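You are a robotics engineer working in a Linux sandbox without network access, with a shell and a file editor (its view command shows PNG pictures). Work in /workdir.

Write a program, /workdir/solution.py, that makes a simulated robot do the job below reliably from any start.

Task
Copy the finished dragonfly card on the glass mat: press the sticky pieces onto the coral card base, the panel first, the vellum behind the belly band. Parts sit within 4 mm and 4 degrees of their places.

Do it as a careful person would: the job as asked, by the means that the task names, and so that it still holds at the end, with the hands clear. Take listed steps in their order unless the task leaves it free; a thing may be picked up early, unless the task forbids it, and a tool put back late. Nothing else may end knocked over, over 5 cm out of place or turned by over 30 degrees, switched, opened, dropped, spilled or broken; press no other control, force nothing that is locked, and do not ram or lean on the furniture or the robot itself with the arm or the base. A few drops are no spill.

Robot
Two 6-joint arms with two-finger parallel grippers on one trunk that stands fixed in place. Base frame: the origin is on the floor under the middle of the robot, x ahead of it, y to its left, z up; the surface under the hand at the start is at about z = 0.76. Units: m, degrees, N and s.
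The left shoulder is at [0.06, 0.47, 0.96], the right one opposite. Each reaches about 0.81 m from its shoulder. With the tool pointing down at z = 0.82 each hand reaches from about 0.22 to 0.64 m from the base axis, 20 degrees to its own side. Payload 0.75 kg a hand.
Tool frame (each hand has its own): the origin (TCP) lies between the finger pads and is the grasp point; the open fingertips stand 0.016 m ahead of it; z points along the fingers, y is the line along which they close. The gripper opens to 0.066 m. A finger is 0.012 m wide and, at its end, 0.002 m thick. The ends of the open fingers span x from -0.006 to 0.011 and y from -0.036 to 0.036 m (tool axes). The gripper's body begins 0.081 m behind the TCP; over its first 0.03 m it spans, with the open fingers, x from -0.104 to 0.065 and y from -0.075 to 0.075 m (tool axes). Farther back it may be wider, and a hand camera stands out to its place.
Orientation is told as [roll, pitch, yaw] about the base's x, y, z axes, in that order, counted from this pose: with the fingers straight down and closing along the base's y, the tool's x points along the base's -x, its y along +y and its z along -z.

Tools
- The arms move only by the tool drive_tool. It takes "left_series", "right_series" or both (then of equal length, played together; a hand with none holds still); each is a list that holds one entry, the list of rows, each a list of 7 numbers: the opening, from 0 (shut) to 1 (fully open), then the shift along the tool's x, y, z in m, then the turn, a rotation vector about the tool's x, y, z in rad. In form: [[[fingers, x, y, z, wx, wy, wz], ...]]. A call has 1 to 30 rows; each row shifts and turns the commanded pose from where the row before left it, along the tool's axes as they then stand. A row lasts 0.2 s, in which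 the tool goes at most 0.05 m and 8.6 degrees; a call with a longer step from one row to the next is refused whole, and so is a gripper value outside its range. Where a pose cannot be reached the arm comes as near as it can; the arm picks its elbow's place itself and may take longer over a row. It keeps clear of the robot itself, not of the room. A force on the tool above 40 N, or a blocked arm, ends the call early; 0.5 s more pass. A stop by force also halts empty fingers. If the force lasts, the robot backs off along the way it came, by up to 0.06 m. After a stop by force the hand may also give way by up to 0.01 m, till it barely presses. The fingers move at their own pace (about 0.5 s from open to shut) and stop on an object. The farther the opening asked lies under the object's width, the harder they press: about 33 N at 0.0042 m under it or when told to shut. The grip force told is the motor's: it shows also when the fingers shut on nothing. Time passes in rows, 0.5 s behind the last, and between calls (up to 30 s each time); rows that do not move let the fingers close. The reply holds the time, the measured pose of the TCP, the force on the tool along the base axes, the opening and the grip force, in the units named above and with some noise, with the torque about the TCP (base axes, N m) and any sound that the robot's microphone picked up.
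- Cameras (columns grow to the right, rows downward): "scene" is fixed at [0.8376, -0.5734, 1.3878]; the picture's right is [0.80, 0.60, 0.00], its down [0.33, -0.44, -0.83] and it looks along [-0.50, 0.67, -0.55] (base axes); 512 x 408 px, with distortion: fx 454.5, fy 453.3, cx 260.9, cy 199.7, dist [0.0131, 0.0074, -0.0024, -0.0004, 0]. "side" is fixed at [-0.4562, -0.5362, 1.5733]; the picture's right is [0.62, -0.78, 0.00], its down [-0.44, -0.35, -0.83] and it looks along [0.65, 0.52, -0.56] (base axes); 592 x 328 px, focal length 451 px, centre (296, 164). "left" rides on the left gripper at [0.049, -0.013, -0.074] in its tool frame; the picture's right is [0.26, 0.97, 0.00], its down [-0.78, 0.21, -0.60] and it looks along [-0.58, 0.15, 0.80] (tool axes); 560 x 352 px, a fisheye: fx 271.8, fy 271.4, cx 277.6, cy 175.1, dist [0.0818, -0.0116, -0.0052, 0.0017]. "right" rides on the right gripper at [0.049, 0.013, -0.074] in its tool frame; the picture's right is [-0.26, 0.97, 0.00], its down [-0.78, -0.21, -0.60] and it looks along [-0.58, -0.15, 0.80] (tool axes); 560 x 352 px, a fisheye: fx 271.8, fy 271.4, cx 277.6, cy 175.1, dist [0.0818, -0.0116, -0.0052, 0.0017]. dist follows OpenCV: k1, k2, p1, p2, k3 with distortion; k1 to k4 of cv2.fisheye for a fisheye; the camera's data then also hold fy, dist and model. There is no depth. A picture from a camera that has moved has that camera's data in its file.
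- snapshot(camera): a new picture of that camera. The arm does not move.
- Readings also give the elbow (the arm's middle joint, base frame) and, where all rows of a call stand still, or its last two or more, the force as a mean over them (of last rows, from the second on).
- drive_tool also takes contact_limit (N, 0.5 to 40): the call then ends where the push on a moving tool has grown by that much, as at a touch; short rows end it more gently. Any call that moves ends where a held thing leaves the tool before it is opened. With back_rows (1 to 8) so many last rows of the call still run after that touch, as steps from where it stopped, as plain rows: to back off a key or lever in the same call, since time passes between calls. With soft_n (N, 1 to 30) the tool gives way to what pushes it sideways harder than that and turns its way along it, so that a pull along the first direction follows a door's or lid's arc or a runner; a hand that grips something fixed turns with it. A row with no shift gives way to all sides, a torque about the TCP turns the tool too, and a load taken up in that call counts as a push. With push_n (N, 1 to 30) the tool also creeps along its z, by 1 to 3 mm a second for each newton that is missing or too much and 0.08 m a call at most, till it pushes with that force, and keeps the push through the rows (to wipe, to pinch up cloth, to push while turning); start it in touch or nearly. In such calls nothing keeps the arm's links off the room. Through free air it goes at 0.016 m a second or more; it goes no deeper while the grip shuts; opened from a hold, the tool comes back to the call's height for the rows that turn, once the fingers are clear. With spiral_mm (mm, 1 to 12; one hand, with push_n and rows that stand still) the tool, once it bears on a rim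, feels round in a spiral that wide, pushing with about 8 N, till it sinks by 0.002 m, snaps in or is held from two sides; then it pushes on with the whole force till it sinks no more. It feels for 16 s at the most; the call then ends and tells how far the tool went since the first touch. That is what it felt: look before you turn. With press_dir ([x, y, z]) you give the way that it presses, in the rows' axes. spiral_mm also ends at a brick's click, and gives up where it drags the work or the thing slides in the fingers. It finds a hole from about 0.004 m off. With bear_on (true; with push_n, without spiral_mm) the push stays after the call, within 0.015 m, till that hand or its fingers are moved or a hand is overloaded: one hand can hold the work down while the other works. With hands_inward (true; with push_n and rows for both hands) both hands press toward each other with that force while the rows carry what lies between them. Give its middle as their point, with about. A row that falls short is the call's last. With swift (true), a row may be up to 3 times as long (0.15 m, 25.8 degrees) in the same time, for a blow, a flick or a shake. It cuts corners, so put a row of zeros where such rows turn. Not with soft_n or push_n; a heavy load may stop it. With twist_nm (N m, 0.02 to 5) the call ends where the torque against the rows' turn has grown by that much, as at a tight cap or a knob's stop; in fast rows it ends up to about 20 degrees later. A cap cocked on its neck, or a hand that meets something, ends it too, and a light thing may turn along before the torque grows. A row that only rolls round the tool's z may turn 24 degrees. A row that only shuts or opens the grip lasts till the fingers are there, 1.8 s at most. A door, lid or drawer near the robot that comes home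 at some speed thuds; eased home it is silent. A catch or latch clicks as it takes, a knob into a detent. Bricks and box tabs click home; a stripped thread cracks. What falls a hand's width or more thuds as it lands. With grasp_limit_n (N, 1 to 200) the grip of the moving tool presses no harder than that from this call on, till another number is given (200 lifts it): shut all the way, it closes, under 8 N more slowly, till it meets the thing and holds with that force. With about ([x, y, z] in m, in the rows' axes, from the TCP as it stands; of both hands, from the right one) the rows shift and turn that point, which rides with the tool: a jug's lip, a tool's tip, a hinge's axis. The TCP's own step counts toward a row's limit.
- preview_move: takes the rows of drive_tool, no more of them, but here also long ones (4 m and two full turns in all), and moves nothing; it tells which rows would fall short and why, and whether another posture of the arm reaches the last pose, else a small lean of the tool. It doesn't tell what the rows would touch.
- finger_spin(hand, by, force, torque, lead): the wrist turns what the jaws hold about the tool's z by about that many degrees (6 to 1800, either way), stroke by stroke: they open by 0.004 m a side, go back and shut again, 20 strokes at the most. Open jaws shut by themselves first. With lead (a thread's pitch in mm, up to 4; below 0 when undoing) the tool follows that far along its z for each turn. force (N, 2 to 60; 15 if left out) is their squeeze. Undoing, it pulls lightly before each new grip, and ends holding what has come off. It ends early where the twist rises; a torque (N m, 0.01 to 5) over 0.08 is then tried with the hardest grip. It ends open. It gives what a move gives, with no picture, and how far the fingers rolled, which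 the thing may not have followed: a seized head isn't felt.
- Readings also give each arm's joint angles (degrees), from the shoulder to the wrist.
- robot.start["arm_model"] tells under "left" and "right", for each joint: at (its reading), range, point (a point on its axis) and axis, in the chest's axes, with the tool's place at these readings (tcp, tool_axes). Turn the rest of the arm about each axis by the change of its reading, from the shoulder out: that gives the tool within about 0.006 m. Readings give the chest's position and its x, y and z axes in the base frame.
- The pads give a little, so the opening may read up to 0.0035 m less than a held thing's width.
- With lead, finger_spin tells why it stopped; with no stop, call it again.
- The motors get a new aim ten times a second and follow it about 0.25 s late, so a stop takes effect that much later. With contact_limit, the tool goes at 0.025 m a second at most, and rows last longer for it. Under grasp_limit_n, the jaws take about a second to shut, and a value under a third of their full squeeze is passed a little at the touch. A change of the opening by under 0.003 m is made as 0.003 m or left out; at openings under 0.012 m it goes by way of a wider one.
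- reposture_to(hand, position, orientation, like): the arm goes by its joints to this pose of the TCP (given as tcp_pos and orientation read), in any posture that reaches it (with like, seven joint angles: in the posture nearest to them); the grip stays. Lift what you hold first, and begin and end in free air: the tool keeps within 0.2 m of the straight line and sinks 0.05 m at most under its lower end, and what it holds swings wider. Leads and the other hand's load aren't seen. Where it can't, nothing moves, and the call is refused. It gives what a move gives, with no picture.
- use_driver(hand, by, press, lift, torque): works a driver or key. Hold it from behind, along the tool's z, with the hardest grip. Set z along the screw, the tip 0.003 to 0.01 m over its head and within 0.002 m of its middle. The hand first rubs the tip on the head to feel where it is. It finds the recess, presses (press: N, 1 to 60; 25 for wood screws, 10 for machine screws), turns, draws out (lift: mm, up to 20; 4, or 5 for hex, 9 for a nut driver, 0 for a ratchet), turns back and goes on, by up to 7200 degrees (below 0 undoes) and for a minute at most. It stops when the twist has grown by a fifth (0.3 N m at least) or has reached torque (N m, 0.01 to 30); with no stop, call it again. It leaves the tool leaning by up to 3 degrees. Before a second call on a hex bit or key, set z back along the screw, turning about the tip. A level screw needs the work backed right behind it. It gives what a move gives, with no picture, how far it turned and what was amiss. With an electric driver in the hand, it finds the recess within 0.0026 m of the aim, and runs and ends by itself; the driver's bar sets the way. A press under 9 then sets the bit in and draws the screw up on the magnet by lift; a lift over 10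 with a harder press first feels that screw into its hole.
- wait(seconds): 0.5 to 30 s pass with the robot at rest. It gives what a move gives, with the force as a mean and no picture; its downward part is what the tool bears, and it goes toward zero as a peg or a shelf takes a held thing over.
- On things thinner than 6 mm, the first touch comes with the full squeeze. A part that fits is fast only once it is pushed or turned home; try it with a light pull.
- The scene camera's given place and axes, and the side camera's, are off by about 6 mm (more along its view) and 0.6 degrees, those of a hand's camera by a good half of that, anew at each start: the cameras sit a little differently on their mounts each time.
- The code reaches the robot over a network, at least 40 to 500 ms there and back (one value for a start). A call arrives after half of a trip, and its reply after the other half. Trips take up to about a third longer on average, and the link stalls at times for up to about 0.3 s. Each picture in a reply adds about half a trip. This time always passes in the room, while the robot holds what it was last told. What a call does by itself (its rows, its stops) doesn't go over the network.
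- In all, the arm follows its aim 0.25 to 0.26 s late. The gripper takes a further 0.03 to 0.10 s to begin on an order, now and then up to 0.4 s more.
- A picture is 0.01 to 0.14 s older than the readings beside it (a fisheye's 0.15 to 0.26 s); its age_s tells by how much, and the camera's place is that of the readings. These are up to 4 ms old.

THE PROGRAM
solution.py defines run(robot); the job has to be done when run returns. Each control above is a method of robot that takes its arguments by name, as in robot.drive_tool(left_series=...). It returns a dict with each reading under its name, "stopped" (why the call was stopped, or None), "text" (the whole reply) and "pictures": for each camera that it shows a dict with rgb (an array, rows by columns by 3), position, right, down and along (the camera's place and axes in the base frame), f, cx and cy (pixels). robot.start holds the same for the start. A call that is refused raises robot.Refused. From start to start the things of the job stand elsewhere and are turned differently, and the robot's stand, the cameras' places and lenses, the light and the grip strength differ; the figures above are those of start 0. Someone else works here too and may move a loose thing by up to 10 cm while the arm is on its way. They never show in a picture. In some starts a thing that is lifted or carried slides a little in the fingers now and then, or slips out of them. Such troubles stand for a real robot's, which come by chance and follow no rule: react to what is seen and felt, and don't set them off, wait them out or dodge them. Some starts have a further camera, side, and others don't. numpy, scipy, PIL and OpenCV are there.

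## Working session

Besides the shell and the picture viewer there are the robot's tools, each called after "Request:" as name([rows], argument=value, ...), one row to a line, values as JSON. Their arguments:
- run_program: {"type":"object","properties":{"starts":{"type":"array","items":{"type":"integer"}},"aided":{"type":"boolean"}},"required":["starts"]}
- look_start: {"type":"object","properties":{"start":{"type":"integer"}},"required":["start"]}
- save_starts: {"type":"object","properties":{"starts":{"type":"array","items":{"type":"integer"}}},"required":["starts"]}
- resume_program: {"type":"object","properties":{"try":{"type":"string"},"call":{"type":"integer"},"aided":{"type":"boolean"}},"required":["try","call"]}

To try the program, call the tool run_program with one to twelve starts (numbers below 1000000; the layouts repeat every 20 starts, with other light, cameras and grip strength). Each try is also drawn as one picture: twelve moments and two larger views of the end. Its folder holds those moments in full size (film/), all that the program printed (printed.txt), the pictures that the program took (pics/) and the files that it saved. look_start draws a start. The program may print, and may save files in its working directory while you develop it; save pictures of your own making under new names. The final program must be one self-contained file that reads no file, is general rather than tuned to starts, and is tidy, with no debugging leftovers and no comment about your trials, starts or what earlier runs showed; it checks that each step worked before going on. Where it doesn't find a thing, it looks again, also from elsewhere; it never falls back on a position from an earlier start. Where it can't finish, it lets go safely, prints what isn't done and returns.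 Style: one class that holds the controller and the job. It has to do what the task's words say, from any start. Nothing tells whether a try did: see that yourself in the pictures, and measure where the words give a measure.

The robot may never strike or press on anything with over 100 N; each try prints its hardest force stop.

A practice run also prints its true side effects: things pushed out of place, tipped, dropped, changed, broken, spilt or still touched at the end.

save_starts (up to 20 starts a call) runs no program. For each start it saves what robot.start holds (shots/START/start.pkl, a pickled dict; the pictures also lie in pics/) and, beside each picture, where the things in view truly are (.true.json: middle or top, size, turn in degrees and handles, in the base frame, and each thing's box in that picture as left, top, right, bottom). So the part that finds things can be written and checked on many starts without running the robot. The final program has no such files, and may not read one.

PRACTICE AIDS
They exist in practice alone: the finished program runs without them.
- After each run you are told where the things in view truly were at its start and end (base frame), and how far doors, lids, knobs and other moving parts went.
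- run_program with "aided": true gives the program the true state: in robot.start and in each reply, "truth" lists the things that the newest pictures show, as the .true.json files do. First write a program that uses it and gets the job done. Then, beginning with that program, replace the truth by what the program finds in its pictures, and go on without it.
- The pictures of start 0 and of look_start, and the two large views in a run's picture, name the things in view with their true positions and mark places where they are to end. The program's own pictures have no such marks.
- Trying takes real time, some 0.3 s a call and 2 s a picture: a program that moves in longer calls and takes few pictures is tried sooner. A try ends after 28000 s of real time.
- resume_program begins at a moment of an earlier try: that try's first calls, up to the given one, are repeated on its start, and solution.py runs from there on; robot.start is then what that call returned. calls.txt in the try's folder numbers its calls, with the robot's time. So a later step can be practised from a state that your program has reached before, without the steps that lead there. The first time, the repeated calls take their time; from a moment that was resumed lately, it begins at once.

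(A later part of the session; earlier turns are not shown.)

View /workdir/runs/002_start1/pics/000_scene.png

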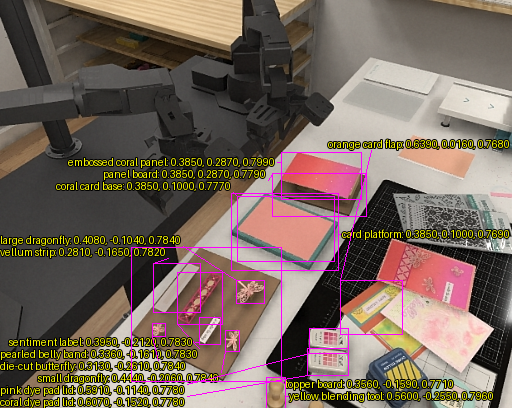

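```bash
cd /workdir; cat > dump.py <<'E'
import json,glob,pickle
names={}
for s in range(20):
    T={}
    for f in glob.glob(f'shots/{s}/pics/*.true.json'):
        for t in json.load(open(f))['things']: T[t['name']]=t
    for n,t in T.items(): names.setdefault(n,[]).append((s,t))
for n,l in names.items():
    print(n, len(l))
    if any(k in n for k in ['dye','blend','flap']): 
        print('   ',l[0][1]); continue
    for s,t in l: print('   ',s,t['centre'],t['size'],t['yaw'],t['tilt'],t['foot_top_z'],{k:v for k,v in t.items() if k not in ('name','centre','size','yaw','tilt','foot_top_z','box')} or '')
for s in range(20):
    d=pickle.load(open(f'shots/{s}/start.pkl','rb'))
    print(s,d['left_tcp_pos'],d['right_tcp_pos'],d['chest position'],{c:(p['rgb'].shape[:2],p['f'],p.get('model')) for c,p in d['pictures'].items()}, d['pictures']['scene']['position'])
E
python3 dump.py
```

```text
embossed coral panel 20
    0 [0.377, 0.284, 0.799] [0.123, 0.173, 0.002] -90.0 0 [0.798, 0.8] 
    1 [0.385, 0.287, 0.799] [0.123, 0.173, 0.002] -83.0 0 [0.798, 0.8] 
    2 [0.349, 0.212, 0.799] [0.123, 0.173, 0.002] -92.0 0 [0.798, 0.8] 
    3 [0.361, 0.217, 0.799] [0.123, 0.173, 0.002] -93.0 0 [0.798, 0.8] 
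    4 [0.421, 0.171, 0.799] [0.123, 0.173, 0.002] -90.0 0 [0.798, 0.8] 
    5 [0.362, 0.301, 0.799] [0.123, 0.173, 0.002] -93.0 0 [0.798, 0.8] 
    6 [0.377, 0.312, 0.799] [0.123, 0.173, 0.002] -90.0 0 [0.798, 0.8] 
    7 [0.41, 0.285, 0.799] [0.123, 0.173, 0.002] -99.0 0 [0.798, 0.8] 
    8 [0.387, 0.156, 0.799] [0.123, 0.173, 0.002] -96.0 0 [0.798, 0.8] 
    9 [0.378, 0.287, 0.799] [0.123, 0.173, 0.002] -90.0 0 [0.798, 0.8] 
    10 [0.377, 0.118, 0.799] [0.123, 0.173, 0.002] -88.0 0 [0.798, 0.8] 
    11 [0.368, 0.226, 0.799] [0.123, 0.173, 0.002] -93.0 0 [0.798, 0.8] 
    12 [0.36, 0.224, 0.799] [0.123, 0.173, 0.002] -90.0 0 [0.798, 0.8] 
    13 [0.369, 0.197, 0.799] [0.123, 0.173, 0.002] -90.0 0 [0.798, 0.8] 
    14 [0.382, 0.209, 0.799] [0.123, 0.173, 0.002] -89.0 0 [0.798, 0.8] 
    15 [0.368, 0.329, 0.799] [0.123, 0.173, 0.002] -93.0 0 [0.798, 0.8] 
    16 [0.366, 0.215, 0.799] [0.123, 0.173, 0.002] -95.0 0 [0.798, 0.8] 
    17 [0.367, 0.274, 0.799] [0.123, 0.173, 0.002] -90.0 0 [0.798, 0.8] 
    18 [0.371, 0.234, 0.799] [0.123, 0.173, 0.002] -102.0 0 [0.798, 0.8] 
    19 [0.351, 0.301, 0.799] [0.123, 0.173, 0.002] -87.0 0 [0.798, 0.8] 
vellum strip 20
    0 [0.296, -0.127, 0.782] [0.123, 0.027, 0.001] -95.0 0 [0.782, 0.783] 
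    1 [0.281, -0.165, 0.782] [0.123, 0.027, 0.001] -86.0 0 [0.782, 0.783] 
    2 [0.289, -0.234, 0.782] [0.123, 0.027, 0.001] -91.0 0 [0.782, 0.783] 
    3 [0.291, -0.24, 0.782] [0.123, 0.027, 0.001] -82.0 0 [0.782, 0.783] 
    4 [0.335, -0.246, 0.782] [0.123, 0.027, 0.001] -92.0 0 [0.782, 0.783] 
    5 [0.291, -0.137, 0.782] [0.123, 0.027, 0.001] -91.0 0 [0.782, 0.783] 
    6 [0.284, -0.157, 0.782] [0.123, 0.027, 0.001] -90.0 0 [0.782, 0.783] 
    7 [0.341, -0.209, 0.782] [0.123, 0.027, 0.001] -89.0 0 [0.782, 0.783] 
    8 [0.294, -0.305, 0.782] [0.123, 0.027, 0.001] -81.0 0 [0.782, 0.783] 
    9 [0.29, -0.133, 0.782] [0.123, 0.027, 0.001] -87.0 0 [0.782, 0.783] 
    10 [0.283, -0.368, 0.782] [0.123, 0.027, 0.001] -91.0 0 [0.782, 0.783] 
    11 [0.311, -0.207, 0.782] [0.123, 0.027, 0.001] -84.0 0 [0.782, 0.783] 
    12 [0.293, -0.24, 0.782] [0.123, 0.027, 0.001] -82.0 0 [0.782, 0.783] 
    13 [0.284, -0.247, 0.782] [0.123, 0.027, 0.001] -94.0 0 [0.782, 0.783] 
    14 [0.273, -0.213, 0.782] [0.123, 0.027, 0.001] -91.0 0 [0.782, 0.783] 
    15 [0.282, -0.134, 0.782] [0.123, 0.027, 0.001] -90.0 0 [0.782, 0.783] 
    16 [0.284, -0.253, 0.782] [0.123, 0.027, 0.001] -90.0 0 [0.782, 0.783] 
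    17 [0.287, -0.173, 0.782] [0.123, 0.027, 0.001] -83.0 0 [0.782, 0.783] 
    18 [0.316, -0.27, 0.782] [0.123, 0.027, 0.001] -90.0 0 [0.782, 0.783] 
    19 [0.291, -0.188, 0.782] [0.123, 0.027, 0.001] -84.0 0 [0.782, 0.783] 
pearled belly band 20
    0 [0.351, -0.132, 0.783] [0.123, 0.027, 0.001] -95.0 0 [0.782, 0.783] 
    1 [0.336, -0.161, 0.783] [0.123, 0.027, 0.001] -86.0 0 [0.782, 0.783] 
    2 [0.344, -0.235, 0.783] [0.123, 0.027, 0.001] -91.0 0 [0.782, 0.783] 
    3 [0.345, -0.233, 0.783] [0.123, 0.027, 0.001] -82.0 0 [0.782, 0.783] 
    4 [0.39, -0.248, 0.783] [0.123, 0.027, 0.001] -92.0 0 [0.782, 0.783] 
    5 [0.346, -0.138, 0.783] [0.123, 0.027, 0.001] -91.0 0 [0.782, 0.783] 
    6 [0.339, -0.157, 0.783] [0.123, 0.027, 0.001] -90.0 0 [0.782, 0.783] 
    7 [0.396, -0.208, 0.783] [0.123, 0.027, 0.001] -89.0 0 [0.782, 0.783] 
    8 [0.349, -0.296, 0.783] [0.123, 0.027, 0.001] -81.0 0 [0.782, 0.783] 
    9 [0.345, -0.131, 0.783] [0.123, 0.027, 0.001] -87.0 0 [0.782, 0.783] 
    10 [0.338, -0.369, 0.783] [0.123, 0.027, 0.001] -91.0 0 [0.782, 0.783] 
    11 [0.366, -0.201, 0.783] [0.123, 0.027, 0.001] -84.0 0 [0.782, 0.783] 
    12 [0.347, -0.232, 0.783] [0.123, 0.027, 0.001] -82.0 0 [0.782, 0.783] 
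    13 [0.339, -0.25, 0.783] [0.123, 0.027, 0.001] -94.0 0 [0.782, 0.783] 
    14 [0.328, -0.214, 0.783] [0.123, 0.027, 0.001] -91.0 0 [0.782, 0.783] 
    15 [0.337, -0.134, 0.783] [0.123, 0.027, 0.001] -90.0 0 [0.782, 0.783] 
    16 [0.339, -0.253, 0.783] [0.123, 0.027, 0.001] -90.0 0 [0.782, 0.783] 
    17 [0.341, -0.167, 0.783] [0.123, 0.027, 0.001] -83.0 0 [0.782, 0.783] 
    18 [0.371, -0.27, 0.783] [0.123, 0.027, 0.001] -90.0 0 [0.782, 0.783] 
    19 [0.346, -0.183, 0.783] [0.123, 0.027, 0.001] -84.0 0 [0.782, 0.783] 
sentiment label 20
    0 [0.401, -0.192, 0.783] [0.055, 0.013, 0.003] -95.0 0 [0.782, 0.785] 
    1 [0.395, -0.212, 0.783] [0.055, 0.013, 0.003] -86.0 0 [0.782, 0.785] 
    2 [0.398, -0.29, 0.783] [0.055, 0.013, 0.003] -91.0 0 [0.782, 0.785] 
    3 [0.407, -0.28, 0.783] [0.055, 0.013, 0.003] -82.0 0 [0.782, 0.785] 
    4 [0.443, -0.304, 0.783] [0.055, 0.013, 0.003] -92.0 0 [0.782, 0.785] 
    5 [0.4, -0.195, 0.783] [0.055, 0.013, 0.003] -91.0 0 [0.782, 0.785] 
    6 [0.394, -0.212, 0.783] [0.055, 0.013, 0.003] -90.0 0 [0.782, 0.785] 
    7 [0.452, -0.262, 0.783] [0.055, 0.013, 0.003] -89.0 0 [0.782, 0.785] 
    8 [0.412, -0.342, 0.783] [0.055, 0.013, 0.003] -81.0 0 [0.782, 0.785] 
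    9 [0.403, -0.183, 0.783] [0.055, 0.013, 0.003] -87.0 0 [0.782, 0.785] 
    10 [0.391, -0.425, 0.783] [0.055, 0.013, 0.003] -91.0 0 [0.782, 0.785] 
    11 [0.426, -0.25, 0.783] [0.055, 0.013, 0.003] -84.0 0 [0.782, 0.785] 
    12 [0.41, -0.279, 0.783] [0.055, 0.013, 0.003] -82.0 0 [0.782, 0.785] 
    13 [0.391, -0.308, 0.783] [0.055, 0.013, 0.003] -94.0 0 [0.782, 0.785] 
    14 [0.382, -0.269, 0.783] [0.055, 0.013, 0.003] -91.0 0 [0.782, 0.785] 
    15 [0.392, -0.189, 0.783] [0.055, 0.013, 0.003] -90.0 0 [0.782, 0.785] 
    16 [0.394, -0.308, 0.783] [0.055, 0.013, 0.003] -90.0 0 [0.782, 0.785] 
    17 [0.402, -0.215, 0.783] [0.055, 0.013, 0.003] -83.0 0 [0.782, 0.785] 
    18 [0.426, -0.326, 0.783] [0.055, 0.013, 0.003] -90.0 0 [0.782, 0.785] 
    19 [0.406, -0.232, 0.783] [0.055, 0.013, 0.003] -84.0 0 [0.782, 0.785] 
die-cut butterfly 20
    0 [0.312, -0.227, 0.784] [0.025, 0.025, 0.004] -95.0 0 [0.782, 0.786] 
    1 [0.313, -0.261, 0.784] [0.025, 0.025, 0.004] -86.0 0 [0.782, 0.786] 
    2 [0.312, -0.333, 0.784] [0.025, 0.025, 0.004] -91.0 0 [0.782, 0.786] 
    3 [0.329, -0.334, 0.784] [0.025, 0.025, 0.004] -82.0 0 [0.782, 0.786] 
    4 [0.357, -0.345, 0.784] [0.025, 0.025, 0.004] -92.0 0 [0.782, 0.786] 
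    5 [0.314, -0.236, 0.784] [0.025, 0.025, 0.004] -91.0 0 [0.782, 0.786] 
    6 [0.309, -0.255, 0.784] [0.025, 0.025, 0.004] -90.0 0 [0.782, 0.786] 
    7 [0.368, -0.307, 0.784] [0.025, 0.025, 0.004] -89.0 0 [0.782, 0.786] 
    8 [0.335, -0.398, 0.784] [0.025, 0.025, 0.004] -81.0 0 [0.782, 0.786] 
    9 [0.32, -0.23, 0.784] [0.025, 0.025, 0.004] -87.0 0 [0.782, 0.786] 
    10 [0.306, -0.467, 0.784] [0.025, 0.025, 0.004] -91.0 0 [0.782, 0.786] 
    11 [0.346, -0.302, 0.784] [0.025, 0.025, 0.004] -84.0 0 [0.782, 0.786] 
    12 [0.332, -0.334, 0.784] [0.025, 0.025, 0.004] -82.0 0 [0.782, 0.786] 
    13 [0.303, -0.346, 0.784] [0.025, 0.025, 0.004] -94.0 0 [0.782, 0.786] 
    14 [0.297, -0.312, 0.784] [0.025, 0.025, 0.004] -91.0 0 [0.782, 0.786] 
    15 [0.307, -0.232, 0.784] [0.025, 0.025, 0.004] -90.0 0 [0.782, 0.786] 
    16 [0.309, -0.351, 0.784] [0.025, 0.025, 0.004] -90.0 0 [0.782, 0.786] 
    17 [0.323, -0.268, 0.784] [0.025, 0.025, 0.004] -83.0 0 [0.782, 0.786] 
    18 [0.34, -0.368, 0.784] [0.025, 0.025, 0.004] -90.0 0 [0.782, 0.786] 
    19 [0.326, -0.284, 0.784] [0.025, 0.025, 0.004] -84.0 0 [0.782, 0.786] 
small dragonfly 20
    0 [0.45, -0.194, 0.784] [0.039, 0.028, 0.004] -95.0 0 [0.782, 0.786] 
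    1 [0.444, -0.206, 0.784] [0.039, 0.028, 0.004] -86.0 0 [0.782, 0.786] 
    2 [0.447, -0.288, 0.784] [0.039, 0.028, 0.004] -91.0 0 [0.782, 0.786] 
    3 [0.455, -0.27, 0.784] [0.039, 0.028, 0.004] -82.0 0 [0.782, 0.786] 
    4 [0.492, -0.303, 0.784] [0.039, 0.028, 0.004] -92.0 0 [0.782, 0.786] 
    5 [0.449, -0.194, 0.784] [0.039, 0.028, 0.004] -91.0 0 [0.782, 0.786] 
    6 [0.443, -0.209, 0.784] [0.039, 0.028, 0.004] -90.0 0 [0.782, 0.786] 
    7 [0.501, -0.259, 0.784] [0.039, 0.028, 0.004] -89.0 0 [0.782, 0.786] 
    8 [0.46, -0.331, 0.784] [0.039, 0.028, 0.004] -81.0 0 [0.782, 0.786] 
    9 [0.451, -0.179, 0.784] [0.039, 0.028, 0.004] -87.0 0 [0.782, 0.786] 
    10 [0.44, -0.424, 0.784] [0.039, 0.028, 0.004] -91.0 0 [0.782, 0.786] 
    11 [0.475, -0.243, 0.784] [0.039, 0.028, 0.004] -84.0 0 [0.782, 0.786] 
    12 [0.458, -0.27, 0.784] [0.039, 0.028, 0.004] -82.0 0 [0.782, 0.786] 
    13 [0.44, -0.309, 0.784] [0.039, 0.028, 0.004] -94.0 0 [0.782, 0.786] 
    14 [0.431, -0.268, 0.784] [0.039, 0.028, 0.004] -91.0 0 [0.782, 0.786] 
    15 [0.441, -0.186, 0.784] [0.039, 0.028, 0.004] -90.0 0 [0.782, 0.786] 
    16 [0.443, -0.305, 0.784] [0.039, 0.028, 0.004] -90.0 0 [0.782, 0.786] 
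    17 [0.451, -0.206, 0.784] [0.039, 0.028, 0.004] -83.0 0 [0.782, 0.786] 
    18 [0.475, -0.324, 0.784] [0.039, 0.028, 0.004] -90.0 0 [0.782, 0.786] 
    19 [0.455, -0.225, 0.784] [0.039, 0.028, 0.004] -84.0 0 [0.782, 0.786] 
large dragonfly 20
    0 [0.432, -0.088, 0.784] [0.059, 0.053, 0.004] -95.0 0 [0.782, 0.786] 
    1 [0.408, -0.104, 0.784] [0.059, 0.053, 0.004] -86.0 0 [0.782, 0.786] 
    2 [0.42, -0.184, 0.784] [0.059, 0.053, 0.004] -91.0 0 [0.782, 0.786] 
    3 [0.413, -0.171, 0.784] [0.059, 0.053, 0.004] -82.0 0 [0.782, 0.786] 
    4 [0.467, -0.198, 0.784] [0.059, 0.053, 0.004] -92.0 0 [0.782, 0.786] 
    5 [0.424, -0.089, 0.784] [0.059, 0.053, 0.004] -91.0 0 [0.782, 0.786] 
    6 [0.415, -0.105, 0.784] [0.059, 0.053, 0.004] -90.0 0 [0.782, 0.786] 
    7 [0.471, -0.155, 0.784] [0.059, 0.053, 0.004] -89.0 0 [0.782, 0.786] 
    8 [0.415, -0.233, 0.784] [0.059, 0.053, 0.004] -81.0 0 [0.782, 0.786] 
    9 [0.419, -0.076, 0.784] [0.059, 0.053, 0.004] -87.0 0 [0.782, 0.786] 
    10 [0.415, -0.319, 0.784] [0.059, 0.053, 0.004] -91.0 0 [0.782, 0.786] 
    11 [0.437, -0.142, 0.784] [0.059, 0.053, 0.004] -84.0 0 [0.782, 0.786] 
    12 [0.415, -0.171, 0.784] [0.059, 0.053, 0.004] -82.0 0 [0.782, 0.786] 
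    13 [0.418, -0.203, 0.784] [0.059, 0.053, 0.004] -94.0 0 [0.782, 0.786] 
    14 [0.405, -0.163, 0.784] [0.059, 0.053, 0.004] -91.0 0 [0.782, 0.786] 
    15 [0.413, -0.082, 0.784] [0.059, 0.053, 0.004] -90.0 0 [0.782, 0.786] 
    16 [0.414, -0.201, 0.784] [0.059, 0.053, 0.004] -90.0 0 [0.782, 0.786] 
    17 [0.411, -0.106, 0.784] [0.059, 0.053, 0.004] -83.0 0 [0.782, 0.786] 
    18 [0.447, -0.219, 0.784] [0.059, 0.053, 0.004] -90.0 0 [0.782, 0.786] 
    19 [0.417, -0.124, 0.784] [0.059, 0.053, 0.004] -84.0 0 [0.782, 0.786] 
topper board 20
    0 [0.371, -0.134, 0.771] [0.24, 0.2, 0.022] -95.0 0 [0.76, 0.782] 
    1 [0.356, -0.159, 0.771] [0.24, 0.2, 0.022] -86.0 0 [0.76, 0.782] 
    2 [0.364, -0.235, 0.771] [0.24, 0.2, 0.022] -91.0 0 [0.76, 0.782] 
    3 [0.365, -0.23, 0.771] [0.24, 0.2, 0.022] -82.0 0 [0.76, 0.782] 
    4 [0.41, -0.248, 0.771] [0.24, 0.2, 0.022] -92.0 0 [0.76, 0.782] 
    5 [0.366, -0.139, 0.771] [0.24, 0.2, 0.022] -91.0 0 [0.76, 0.782] 
    6 [0.359, -0.157, 0.771] [0.24, 0.2, 0.022] -90.0 0 [0.76, 0.782] 
    7 [0.416, -0.207, 0.771] [0.24, 0.2, 0.022] -89.0 0 [0.76, 0.782] 
    8 [0.368, -0.293, 0.771] [0.24, 0.2, 0.022] -81.0 0 [0.76, 0.782] 
    9 [0.365, -0.13, 0.771] [0.24, 0.2, 0.022] -87.0 0 [0.76, 0.782] 
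    10 [0.358, -0.37, 0.771] [0.24, 0.2, 0.022] -91.0 0 [0.76, 0.782] 
    11 [0.386, -0.199, 0.771] [0.24, 0.2, 0.022] -84.0 0 [0.76, 0.782] 
    12 [0.367, -0.23, 0.771] [0.24, 0.2, 0.022] -82.0 0 [0.76, 0.782] 
    13 [0.359, -0.251, 0.771] [0.24, 0.2, 0.022] -94.0 0 [0.76, 0.782] 
    14 [0.348, -0.214, 0.771] [0.24, 0.2, 0.022] -91.0 0 [0.76, 0.782] 
    15 [0.357, -0.134, 0.771] [0.24, 0.2, 0.022] -90.0 0 [0.76, 0.782] 
    16 [0.359, -0.253, 0.771] [0.24, 0.2, 0.022] -90.0 0 [0.76, 0.782] 
    17 [0.361, -0.164, 0.771] [0.24, 0.2, 0.022] -83.0 0 [0.76, 0.782] 
    18 [0.391, -0.27, 0.771] [0.24, 0.2, 0.022] -90.0 0 [0.76, 0.782] 
    19 [0.366, -0.181, 0.771] [0.24, 0.2, 0.022] -84.0 0 [0.76, 0.782] 
coral card base 20
    0 [0.385, 0.1, 0.777] [0.133, 0.181, 0.002] -90.0 0 [0.776, 0.778] 
    1 [0.385, 0.1, 0.777] [0.133, 0.181, 0.002] -90.0 0 [0.776, 0.778] 
    2 [0.385, 0.0, 0.777] [0.133, 0.181, 0.002] -90.0 0 [0.776, 0.778] 
    3 [0.385, 0.0, 0.777] [0.133, 0.181, 0.002] -90.0 0 [0.776, 0.778] 
    4 [0.435, 0.0, 0.777] [0.133, 0.181, 0.002] -90.0 0 [0.776, 0.778] 
    5 [0.385, 0.1, 0.777] [0.133, 0.181, 0.002] -90.0 0 [0.776, 0.778] 
    6 [0.385, 0.1, 0.777] [0.133, 0.181, 0.002] -90.0 0 [0.776, 0.778] 
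    7 [0.435, 0.05, 0.777] [0.133, 0.181, 0.002] -90.0 0 [0.776, 0.778] 
    8 [0.385, -0.05, 0.777] [0.133, 0.181, 0.002] -90.0 0 [0.776, 0.778] 
    9 [0.385, 0.1, 0.777] [0.133, 0.181, 0.002] -90.0 0 [0.776, 0.778] 
    10 [0.385, -0.1, 0.777] [0.133, 0.181, 0.002] -90.0 0 [0.776, 0.778] 
    11 [0.385, 0.05, 0.777] [0.133, 0.181, 0.002] -90.0 0 [0.776, 0.778] 
    12 [0.385, 0.0, 0.777] [0.133, 0.181, 0.002] -90.0 0 [0.776, 0.778] 
    13 [0.385, 0.0, 0.777] [0.133, 0.181, 0.002] -90.0 0 [0.776, 0.778] 
    14 [0.385, 0.0, 0.777] [0.133, 0.181, 0.002] -90.0 0 [0.776, 0.778] 
    15 [0.385, 0.1, 0.777] [0.133, 0.181, 0.002] -90.0 0 [0.776, 0.778] 
    16 [0.385, 0.0, 0.777] [0.133, 0.181, 0.002] -90.0 0 [0.776, 0.778] 
    17 [0.385, 0.1, 0.777] [0.133, 0.181, 0.002] -90.0 0 [0.776, 0.778] 
    18 [0.385, 0.0, 0.777] [0.133, 0.181, 0.002] -90.0 0 [0.776, 0.778] 
    19 [0.385, 0.1, 0.777] [0.133, 0.181, 0.002] -90.0 0 [0.776, 0.778] 
card platform 20
    0 [0.385, 0.1, 0.769] [0.151, 0.199, 0.017] -90.0 0 [0.76, 0.777] 
    1 [0.385, 0.1, 0.769] [0.151, 0.199, 0.017] -90.0 0 [0.76, 0.777] 
    2 [0.385, 0.0, 0.769] [0.151, 0.199, 0.017] -90.0 0 [0.76, 0.777] 
    3 [0.385, 0.0, 0.769] [0.151, 0.199, 0.017] -90.0 0 [0.76, 0.777] 
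    4 [0.435, 0.0, 0.769] [0.151, 0.199, 0.017] -90.0 0 [0.76, 0.777] 
    5 [0.385, 0.1, 0.769] [0.151, 0.199, 0.017] -90.0 0 [0.76, 0.777] 
    6 [0.385, 0.1, 0.769] [0.151, 0.199, 0.017] -90.0 0 [0.76, 0.777] 
    7 [0.435, 0.05, 0.769] [0.151, 0.199, 0.017] -90.0 0 [0.76, 0.777] 
    8 [0.385, -0.05, 0.769] [0.151, 0.199, 0.017] -90.0 0 [0.76, 0.777] 
    9 [0.385, 0.1, 0.769] [0.151, 0.199, 0.017] -90.0 0 [0.76, 0.777] 
    10 [0.385, -0.1, 0.769] [0.151, 0.199, 0.017] -90.0 0 [0.76, 0.777] 
    11 [0.385, 0.05, 0.769] [0.151, 0.199, 0.017] -90.0 0 [0.76, 0.777] 
    12 [0.385, 0.0, 0.769] [0.151, 0.199, 0.017] -90.0 0 [0.76, 0.777] 
    13 [0.385, 0.0, 0.769] [0.151, 0.199, 0.017] -90.0 0 [0.76, 0.777] 
    14 [0.385, 0.0, 0.769] [0.151, 0.199, 0.017] -90.0 0 [0.76, 0.777] 
    15 [0.385, 0.1, 0.769] [0.151, 0.199, 0.017] -90.0 0 [0.76, 0.777] 
    16 [0.385, 0.0, 0.769] [0.151, 0.199, 0.017] -90.0 0 [0.76, 0.777] 
    17 [0.385, 0.1, 0.769] [0.151, 0.199, 0.017] -90.0 0 [0.76, 0.777] 
    18 [0.385, 0.0, 0.769] [0.151, 0.199, 0.017] -90.0 0 [0.76, 0.777] 
    19 [0.385, 0.1, 0.769] [0.151, 0.199, 0.017] -90.0 0 [0.76, 0.777] 
yellow blending tool 19
    {'name': 'yellow blending tool', 'centre': [0.56, -0.255, 0.796], 'size': [0.032, 0.032, 0.073], 'yaw': -90.0, 'tilt': 0, 'foot_top_z': [0.76, 0.833]}
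pink dye pad lid 16
    {'name': 'pink dye pad lid', 'centre': [0.586, -0.105, 0.778], 'size': [0.039, 0.068, 0.012], 'yaw': -67.0, 'tilt': 0, 'foot_top_z': [0.772, 0.784]}
pink dye ink pad 10
    {'name': 'pink dye ink pad', 'centre': [0.586, -0.105, 0.773], 'size': [0.039, 0.067, 0.013], 'yaw': -67.0, 'tilt': 0, 'foot_top_z': [0.766, 0.779]}
coral dye pad lid 16
    {'name': 'coral dye pad lid', 'centre': [0.602, -0.143, 0.778], 'size': [0.039, 0.068, 0.012], 'yaw': -67.0, 'tilt': 0, 'foot_top_z': [0.772, 0.784]}
panel board 19
    0 [0.377, 0.284, 0.779] [0.16, 0.2, 0.038] -90.0 0 [0.76, 0.798] 
    1 [0.385, 0.287, 0.779] [0.16, 0.2, 0.038] -83.0 0 [0.76, 0.798] 
    2 [0.349, 0.212, 0.779] [0.16, 0.2, 0.038] -92.0 0 [0.76, 0.798] 
    3 [0.361, 0.217, 0.779] [0.16, 0.2, 0.038] -93.0 0 [0.76, 0.798] 
    4 [0.421, 0.171, 0.779] [0.16, 0.2, 0.038] -90.0 0 [0.76, 0.798] 
    5 [0.362, 0.301, 0.779] [0.16, 0.2, 0.038] -93.0 0 [0.76, 0.798] 
    6 [0.377, 0.312, 0.779] [0.16, 0.2, 0.038] -90.0 0 [0.76, 0.798] 
    7 [0.41, 0.285, 0.779] [0.16, 0.2, 0.038] -99.0 0 [0.76, 0.798] 
    8 [0.387, 0.156, 0.779] [0.16, 0.2, 0.038] -96.0 0 [0.76, 0.798] 
    9 [0.378, 0.287, 0.779] [0.16, 0.2, 0.038] -90.0 0 [0.76, 0.798] 
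    10 [0.377, 0.118, 0.779] [0.16, 0.2, 0.038] -88.0 0 [0.76, 0.798] 
    11 [0.368, 0.226, 0.779] [0.16, 0.2, 0.038] -93.0 0 [0.76, 0.798] 
    12 [0.36, 0.224, 0.779] [0.16, 0.2, 0.038] -90.0 0 [0.76, 0.798] 
    13 [0.369, 0.197, 0.779] [0.16, 0.2, 0.038] -90.0 0 [0.76, 0.798] 
    14 [0.382, 0.209, 0.779] [0.16, 0.2, 0.038] -89.0 0 [0.76, 0.798] 
    15 [0.368, 0.329, 0.779] [0.16, 0.2, 0.038] -93.0 0 [0.76, 0.798] 
    17 [0.367, 0.274, 0.779] [0.16, 0.2, 0.038] -90.0 0 [0.76, 0.798] 
    18 [0.371, 0.234, 0.779] [0.16, 0.2, 0.038] -102.0 0 [0.76, 0.798] 
    19 [0.351, 0.301, 0.779] [0.16, 0.2, 0.038] -87.0 0 [0.76, 0.798] 
coral dye ink pad 6
    {'name': 'coral dye ink pad', 'centre': [0.602, -0.143, 0.773], 'size': [0.039, 0.067, 0.013], 'yaw': -67.0, 'tilt': 0, 'foot_top_z': [0.766, 0.779]}
orange card flap 7
    {'name': 'orange card flap', 'centre': [0.639, 0.016, 0.768], 'handles': [[0.672, 0.006, 0.769]], 'moves': 'turns', 'axis': [-0.37, -0.93, 0.0], 'pivot': [0.607, 0.032, 0.768], 'now': -0.0, 'shut_open': [0.0, 178.0], 'box': [129, 207, 197, 251]}
wooden stamp 12
    2 [0.535, -0.455, 0.772] [0.062, 0.034, 0.025] -82.0 0 [0.76, 0.785] 
    3 [0.535, -0.455, 0.772] [0.062, 0.034, 0.025] -82.0 0 [0.76, 0.785] 
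    4 [0.585, -0.455, 0.772] [0.062, 0.034, 0.025] -82.0 0 [0.76, 0.785] 
    5 [0.535, -0.355, 0.772] [0.062, 0.034, 0.025] -82.0 0 [0.76, 0.785] 
    8 [0.535, -0.505, 0.772] [0.062, 0.034, 0.025] -82.0 0 [0.76, 0.785] 
    10 [0.535, -0.555, 0.772] [0.062, 0.034, 0.025] -82.0 0 [0.76, 0.785] 
    11 [0.6, -0.39, 0.772] [0.062, 0.034, 0.025] -96.0 0 [0.76, 0.785] 
    13 [0.6, -0.44, 0.772] [0.062, 0.034, 0.025] -96.0 0 [0.76, 0.785] 
    14 [0.535, -0.455, 0.772] [0.062, 0.034, 0.025] -82.0 0 [0.76, 0.785] 
    16 [0.6, -0.44, 0.772] [0.062, 0.034, 0.025] -96.0 0 [0.76, 0.785] 
    17 [0.535, -0.355, 0.772] [0.062, 0.034, 0.025] -82.0 0 [0.76, 0.785] 
    18 [0.535, -0.455, 0.772] [0.062, 0.034, 0.025] -82.0 0 [0.76, 0.785] 
pink blending tool 7
    {'name': 'pink blending tool', 'centre': [0.63, -0.355, 0.796], 'size': [0.032, 0.032, 0.073], 'yaw': -90.0, 'tilt': 0, 'foot_top_z': [0.76, 0.833]}
orange greeting card 1
    6 [0.679, 0.003, 0.767] [0.127, 0.157, 0.002] -110.0 0 [0.766, 0.768] 
leaf folder flap 1
    {'name': 'leaf folder flap', 'centre': [0.652, 0.128, 0.769], 'handles': [[0.58, 0.084, 0.769]], 'moves': 'turns', 'axis': [-0.53, 0.85, 0.0], 'pivot': [0.725, 0.173, 0.768], 'now': -0.0, 'shut_open': [0.0, 178.0], 'box': [268, 233, 355, 288]}
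leaf embossing folder 1
    10 [0.652, 0.128, 0.767] [0.126, 0.17, 0.001] -58.0 0 [0.767, 0.768] 
dragonfly greeting card front 1Traceback (most recent call last):
  File "/workdir/dump.py", line 12, in <module>
    for s,t in l: print('   ',s,t['centre'],t['size'],t['yaw'],t['tilt'],t['foot_top_z'],{k:v for k,v in t.items() if k not in ('name','centre','size','yaw','tilt','foot_top_z','box')} or '')
                                            ~^^^^^^^^
KeyError: 'size'
```

```bash
cd /workdir; mkdir -p v; python3 -c "
import pickle,cv2,numpy as np
d=pickle.load(open('shots/1/start.pkl','rb'))
p=d['pictures']
cv2.imwrite('v/a.png',cv2.resize(p['scene']['rgb'][140:408,100:512,::-1],None,fx=3.5,fy=3.5,interpolation=cv2.INTER_CUBIC))
cv2.imwrite('v/b.png',np.vstack([cv2.resize(p[c]['rgb'][...,::-1],None,fx=2,fy=2,interpolation=cv2.INTER_CUBIC) for c in ('left','right')]))
"
```

```text
(no output)
```

View /workdir/v/a.png

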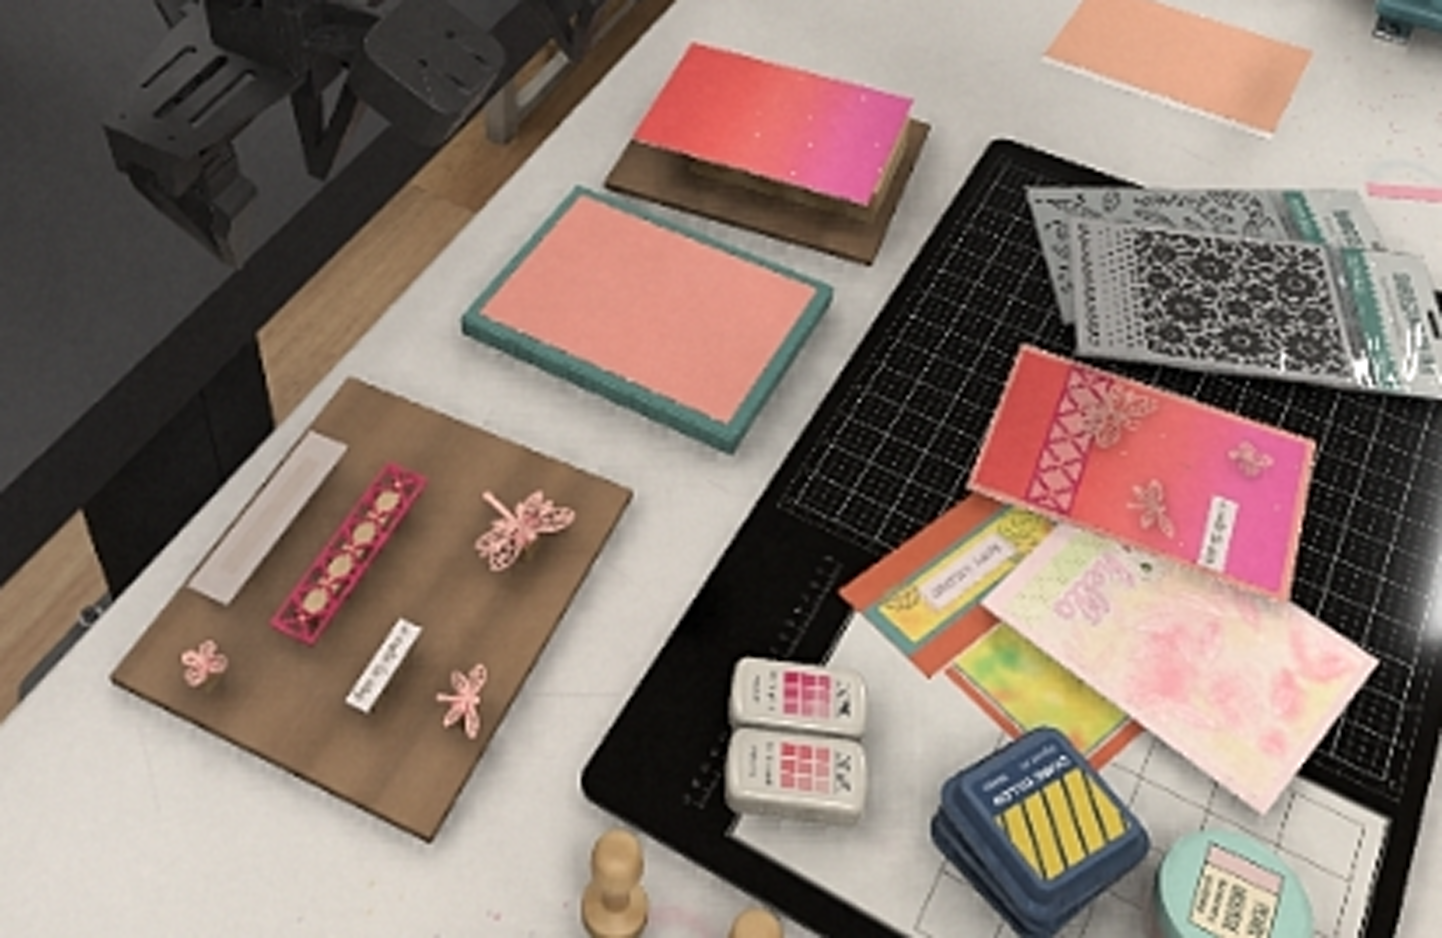

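View /workdir/v/b.png

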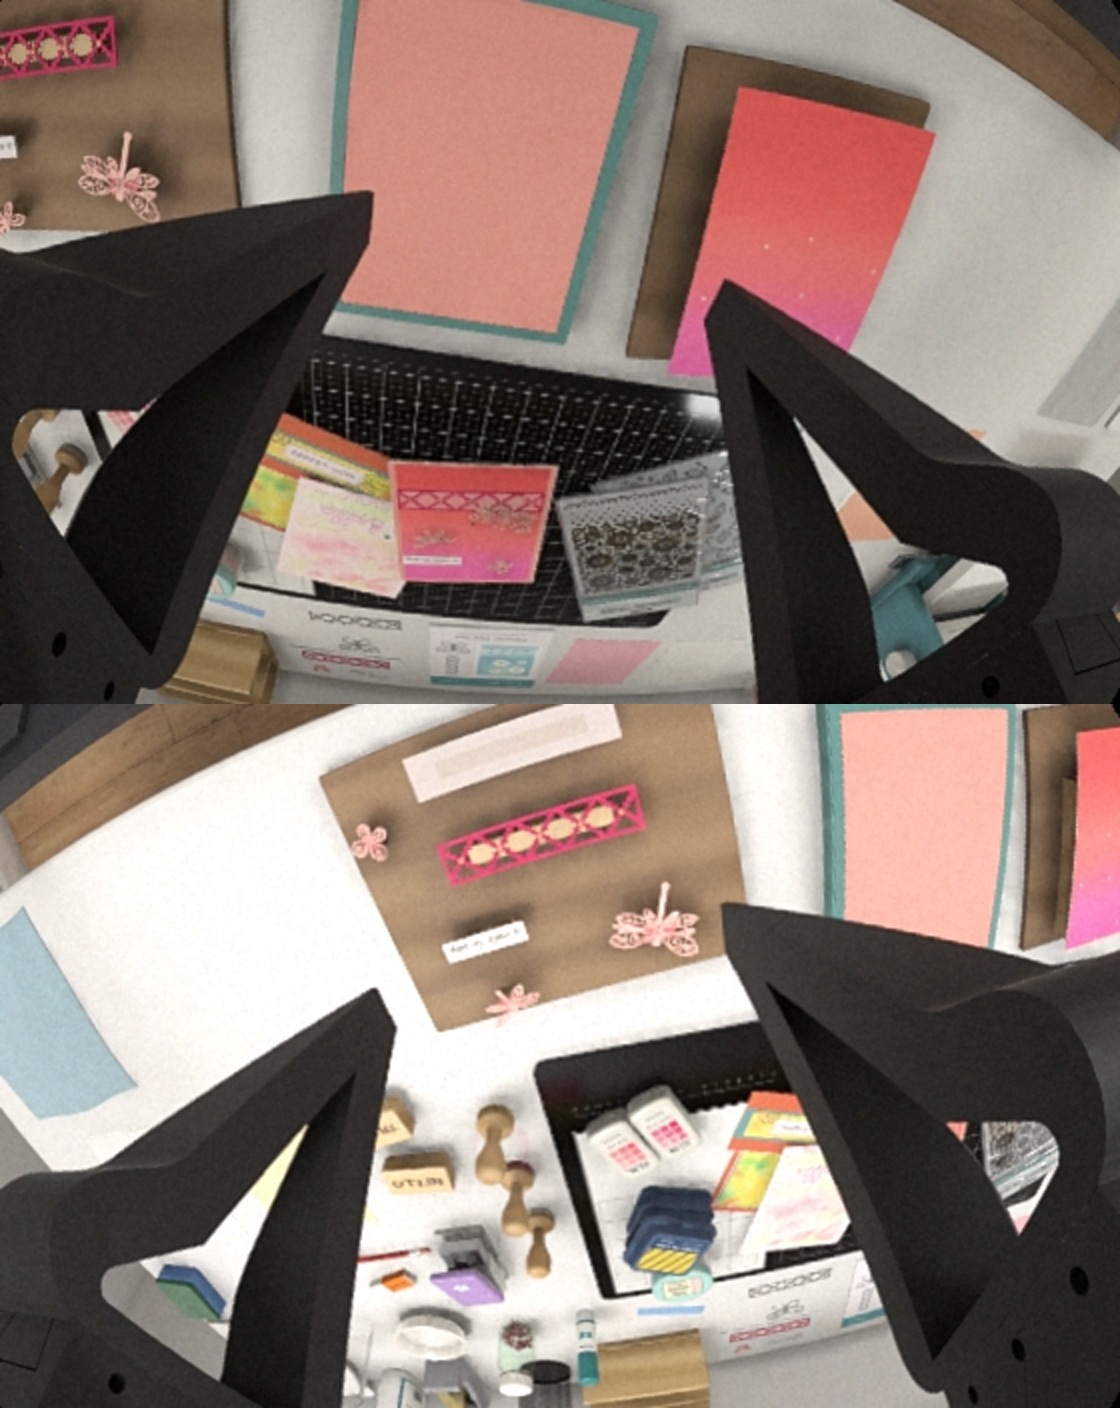

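```bash
cd /workdir; cat > dump2.py <<'E'
import json,glob,pickle
seen=set()
for s in range(20):
    for f in glob.glob(f'shots/{s}/pics/*.true.json'):
        J=json.load(open(f))
        for t in J['things']:
            if ('greeting' in t['name']) and (s,t['name']) not in seen: seen.add((s,t['name'])); print(s,t)
        if set(J)-{'time_s','things'}: print(set(J))
for s in range(20):
    d=pickle.load(open(f'shots/{s}/start.pkl','rb'))
    p=d['pictures']
    print(s,d['left_tcp_pos'],d['right_tcp_pos'],d['chest position'][2],[(c[:2],q['rgb'].shape[:2],round(q['f'])) for c,q in p.items()], p['scene']['position'].round(2))
E
python3 dump2.py
python3 -c "
import pickle,cv2,numpy as np
ims=[]
for s in range(2,14):
    d=pickle.load(open(f'shots/{s}/start.pkl','rb'))
    ims.append(cv2.resize(d['pictures']['scene']['rgb'][...,::-1],(480,380)))
cv2.imwrite('v/a.png',np.vstack([np.hstack(ims[i*4:i*4+4]) for i in range(3)]))
"
```

```text
6 {'name': 'orange greeting card', 'centre': [0.679, 0.003, 0.767], 'size': [0.127, 0.157, 0.002], 'yaw': -110.0, 'tilt': 0, 'foot_top_z': [0.766, 0.768], 'box': [398, 260, 443, 294]}
12 {'name': 'dragonfly greeting card front', 'centre': [0.695, 0.057, 0.771], 'handles': [[0.703, -0.009, 0.774]], 'moves': 'turns', 'axis': [-0.99, -0.12, 0.0], 'pivot': [0.687, 0.123, 0.767], 'now': -0.0, 'shut_open': [0.0, 178.0], 'box': [362, 219, 462, 307]}
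12 {'name': 'dragonfly greeting card', 'centre': [0.695, 0.057, 0.769], 'size': [0.133, 0.181, 0.001], 'yaw': -83.0, 'tilt': 3, 'foot_top_z': [0.766, 0.773], 'box': [364, 218, 463, 307]}
0 [0.2651, 0.1182, 1.0836] [0.3246, -0.1404, 1.0293] 0.9601 [('sc', (408, 512), 454), ('ri', (352, 560), 272), ('le', (352, 560), 272), ('si', (328, 592), 451)] [ 0.84 -0.57  1.39]
1 [0.3352, 0.1137, 0.9825] [0.3194, -0.1541, 1.0361] 0.96 [('sc', (408, 512), 453), ('ri', (352, 560), 272), ('le', (352, 560), 272), ('si', (328, 592), 328)] [ 0.7  -0.55  1.53]
2 [0.3502, 0.0549, 1.0338] [0.426, -0.311, 1.0257] 0.9601 [('sc', (408, 512), 426), ('ri', (352, 560), 272), ('le', (352, 560), 272), ('si', (328, 592), 442)] [-0.3  -0.34  1.38]
3 [0.3506, 0.0491, 0.9807] [0.3286, -0.3228, 1.0214] 0.96 [('sc', (408, 512), 468), ('ri', (352, 560), 272), ('le', (352, 560), 272), ('si', (328, 592), 451)] [0.89 0.54 1.48]
4 [0.2895, 0.0244, 1.0592] [0.324, -0.2639, 1.0576] 0.9599 [('sc', (408, 512), 422), ('ri', (352, 560), 272), ('le', (352, 560), 272), ('si', (328, 592), 400)] [ 1.05 -0.16  1.6 ]
5 [0.2674, 0.1121, 1.0751] [0.3111, -0.1697, 1.075] 0.9599 [('sc', (408, 512), 416), ('ri', (352, 560), 272), ('le', (352, 560), 272), ('si', (328, 592), 355)] [0.99 0.41 1.5 ]
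6 [0.3418, 0.0947, 1.0408] [0.2654, -0.1173, 1.0877] 0.96 [('sc', (408, 512), 462), ('ri', (352, 560), 272), ('le', (352, 560), 272), ('si', (328, 592), 374)] [0.76 0.75 1.37]
7 [0.3337, 0.1189, 0.9825] [0.3711, -0.1933, 1.0107] 0.9601 [('sc', (408, 512), 468), ('ri', (352, 560), 272), ('le', (352, 560), 272), ('si', (328, 592), 451)] [ 0.98 -0.36  1.59]
8 [0.2886, -0.0223, 0.9804] [0.404, -0.3538, 1.0875] 0.96 [('sc', (408, 512), 406), ('ri', (352, 560), 272), ('le', (352, 560), 272), ('si', (328, 592), 451)] [-0.18 -0.24  1.57]
9 [0.271, 0.1036, 1.0931] [0.3238, -0.1439, 1.0264] 0.9602 [('sc', (408, 512), 429), ('ri', (352, 560), 272), ('le', (352, 560), 272), ('si', (328, 592), 451)] [0.94 0.55 1.43]
10 [0.289, -0.0131, 0.9804] [0.2907, -0.454, 1.0986] 0.9601 [('sc', (408, 512), 374), ('ri', (352, 560), 272), ('le', (352, 560), 272), ('si', (328, 592), 427)] [-0.3  -0.24  1.46]
11 [0.3504, 0.0495, 0.981] [0.3787, -0.2953, 1.0523] 0.9602 [('sc', (408, 512), 558), ('ri', (352, 560), 272), ('le', (352, 560), 272), ('si', (328, 592), 450)] [0.96 0.87 1.66]
12 [0.3521, 0.0357, 0.9812] [0.3188, -0.2714, 1.1098] 0.9599 [('sc', (408, 512), 440), ('ri', (352, 560), 272), ('le', (352, 560), 272), ('si', (328, 592), 422)] [-0.11 -0.24  1.63]
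13 [0.3518, 0.0368, 0.9804] [0.429, -0.3884, 1.0418] 0.96 [('sc', (408, 512), 414), ('ri', (352, 560), 272), ('le', (352, 560), 272), ('si', (328, 592), 404)] [1.   0.24 1.57]
14 [0.3529, 0.0278, 0.9803] [0.4394, -0.3031, 1.0304] 0.96 [('sc', (408, 512), 413), ('ri', (352, 560), 272), ('le', (352, 560), 272), ('si', (328, 592), 434)] [ 0.93 -0.11  1.64]
15 [0.2742, 0.0963, 1.0653] [0.2743, -0.0937, 1.0697] 0.96 [('sc', (408, 512), 481), ('ri', (352, 560), 272), ('le', (352, 560), 272), ('si', (328, 592), 393)] [ 0.82 -0.41  1.58]
16 [0.2877, 0.0376, 1.0631] [0.4162, -0.3852, 1.0126] 0.96 [('sc', (408, 512), 462), ('ri', (352, 560), 272), ('le', (352, 560), 272), ('si', (328, 592), 390)] [0.52 0.7  1.48]
17 [0.3431, 0.0851, 0.982] [0.3652, -0.2038, 1.0502] 0.9601 [('sc', (408, 512), 402), ('ri', (352, 560), 272), ('le', (352, 560), 272), ('si', (328, 592), 411)] [0.81 0.55 1.53]
18 [0.2858, 0.0521, 1.0413] [0.3679, -0.3269, 1.0978] 0.9601 [('sc', (408, 512), 480), ('ri', (352, 560), 272), ('le', (352, 560), 272), ('si', (328, 592), 451)] [ 0.68 -0.61  1.61]
19 [0.2703, 0.1052, 1.0912] [0.3249, -0.1409, 1.0518] 0.9599 [('sc', (408, 512), 410), ('ri', (352, 560), 272), ('le', (352, 560), 272), ('si', (328, 592), 405)] [1.   0.39 1.56]
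```

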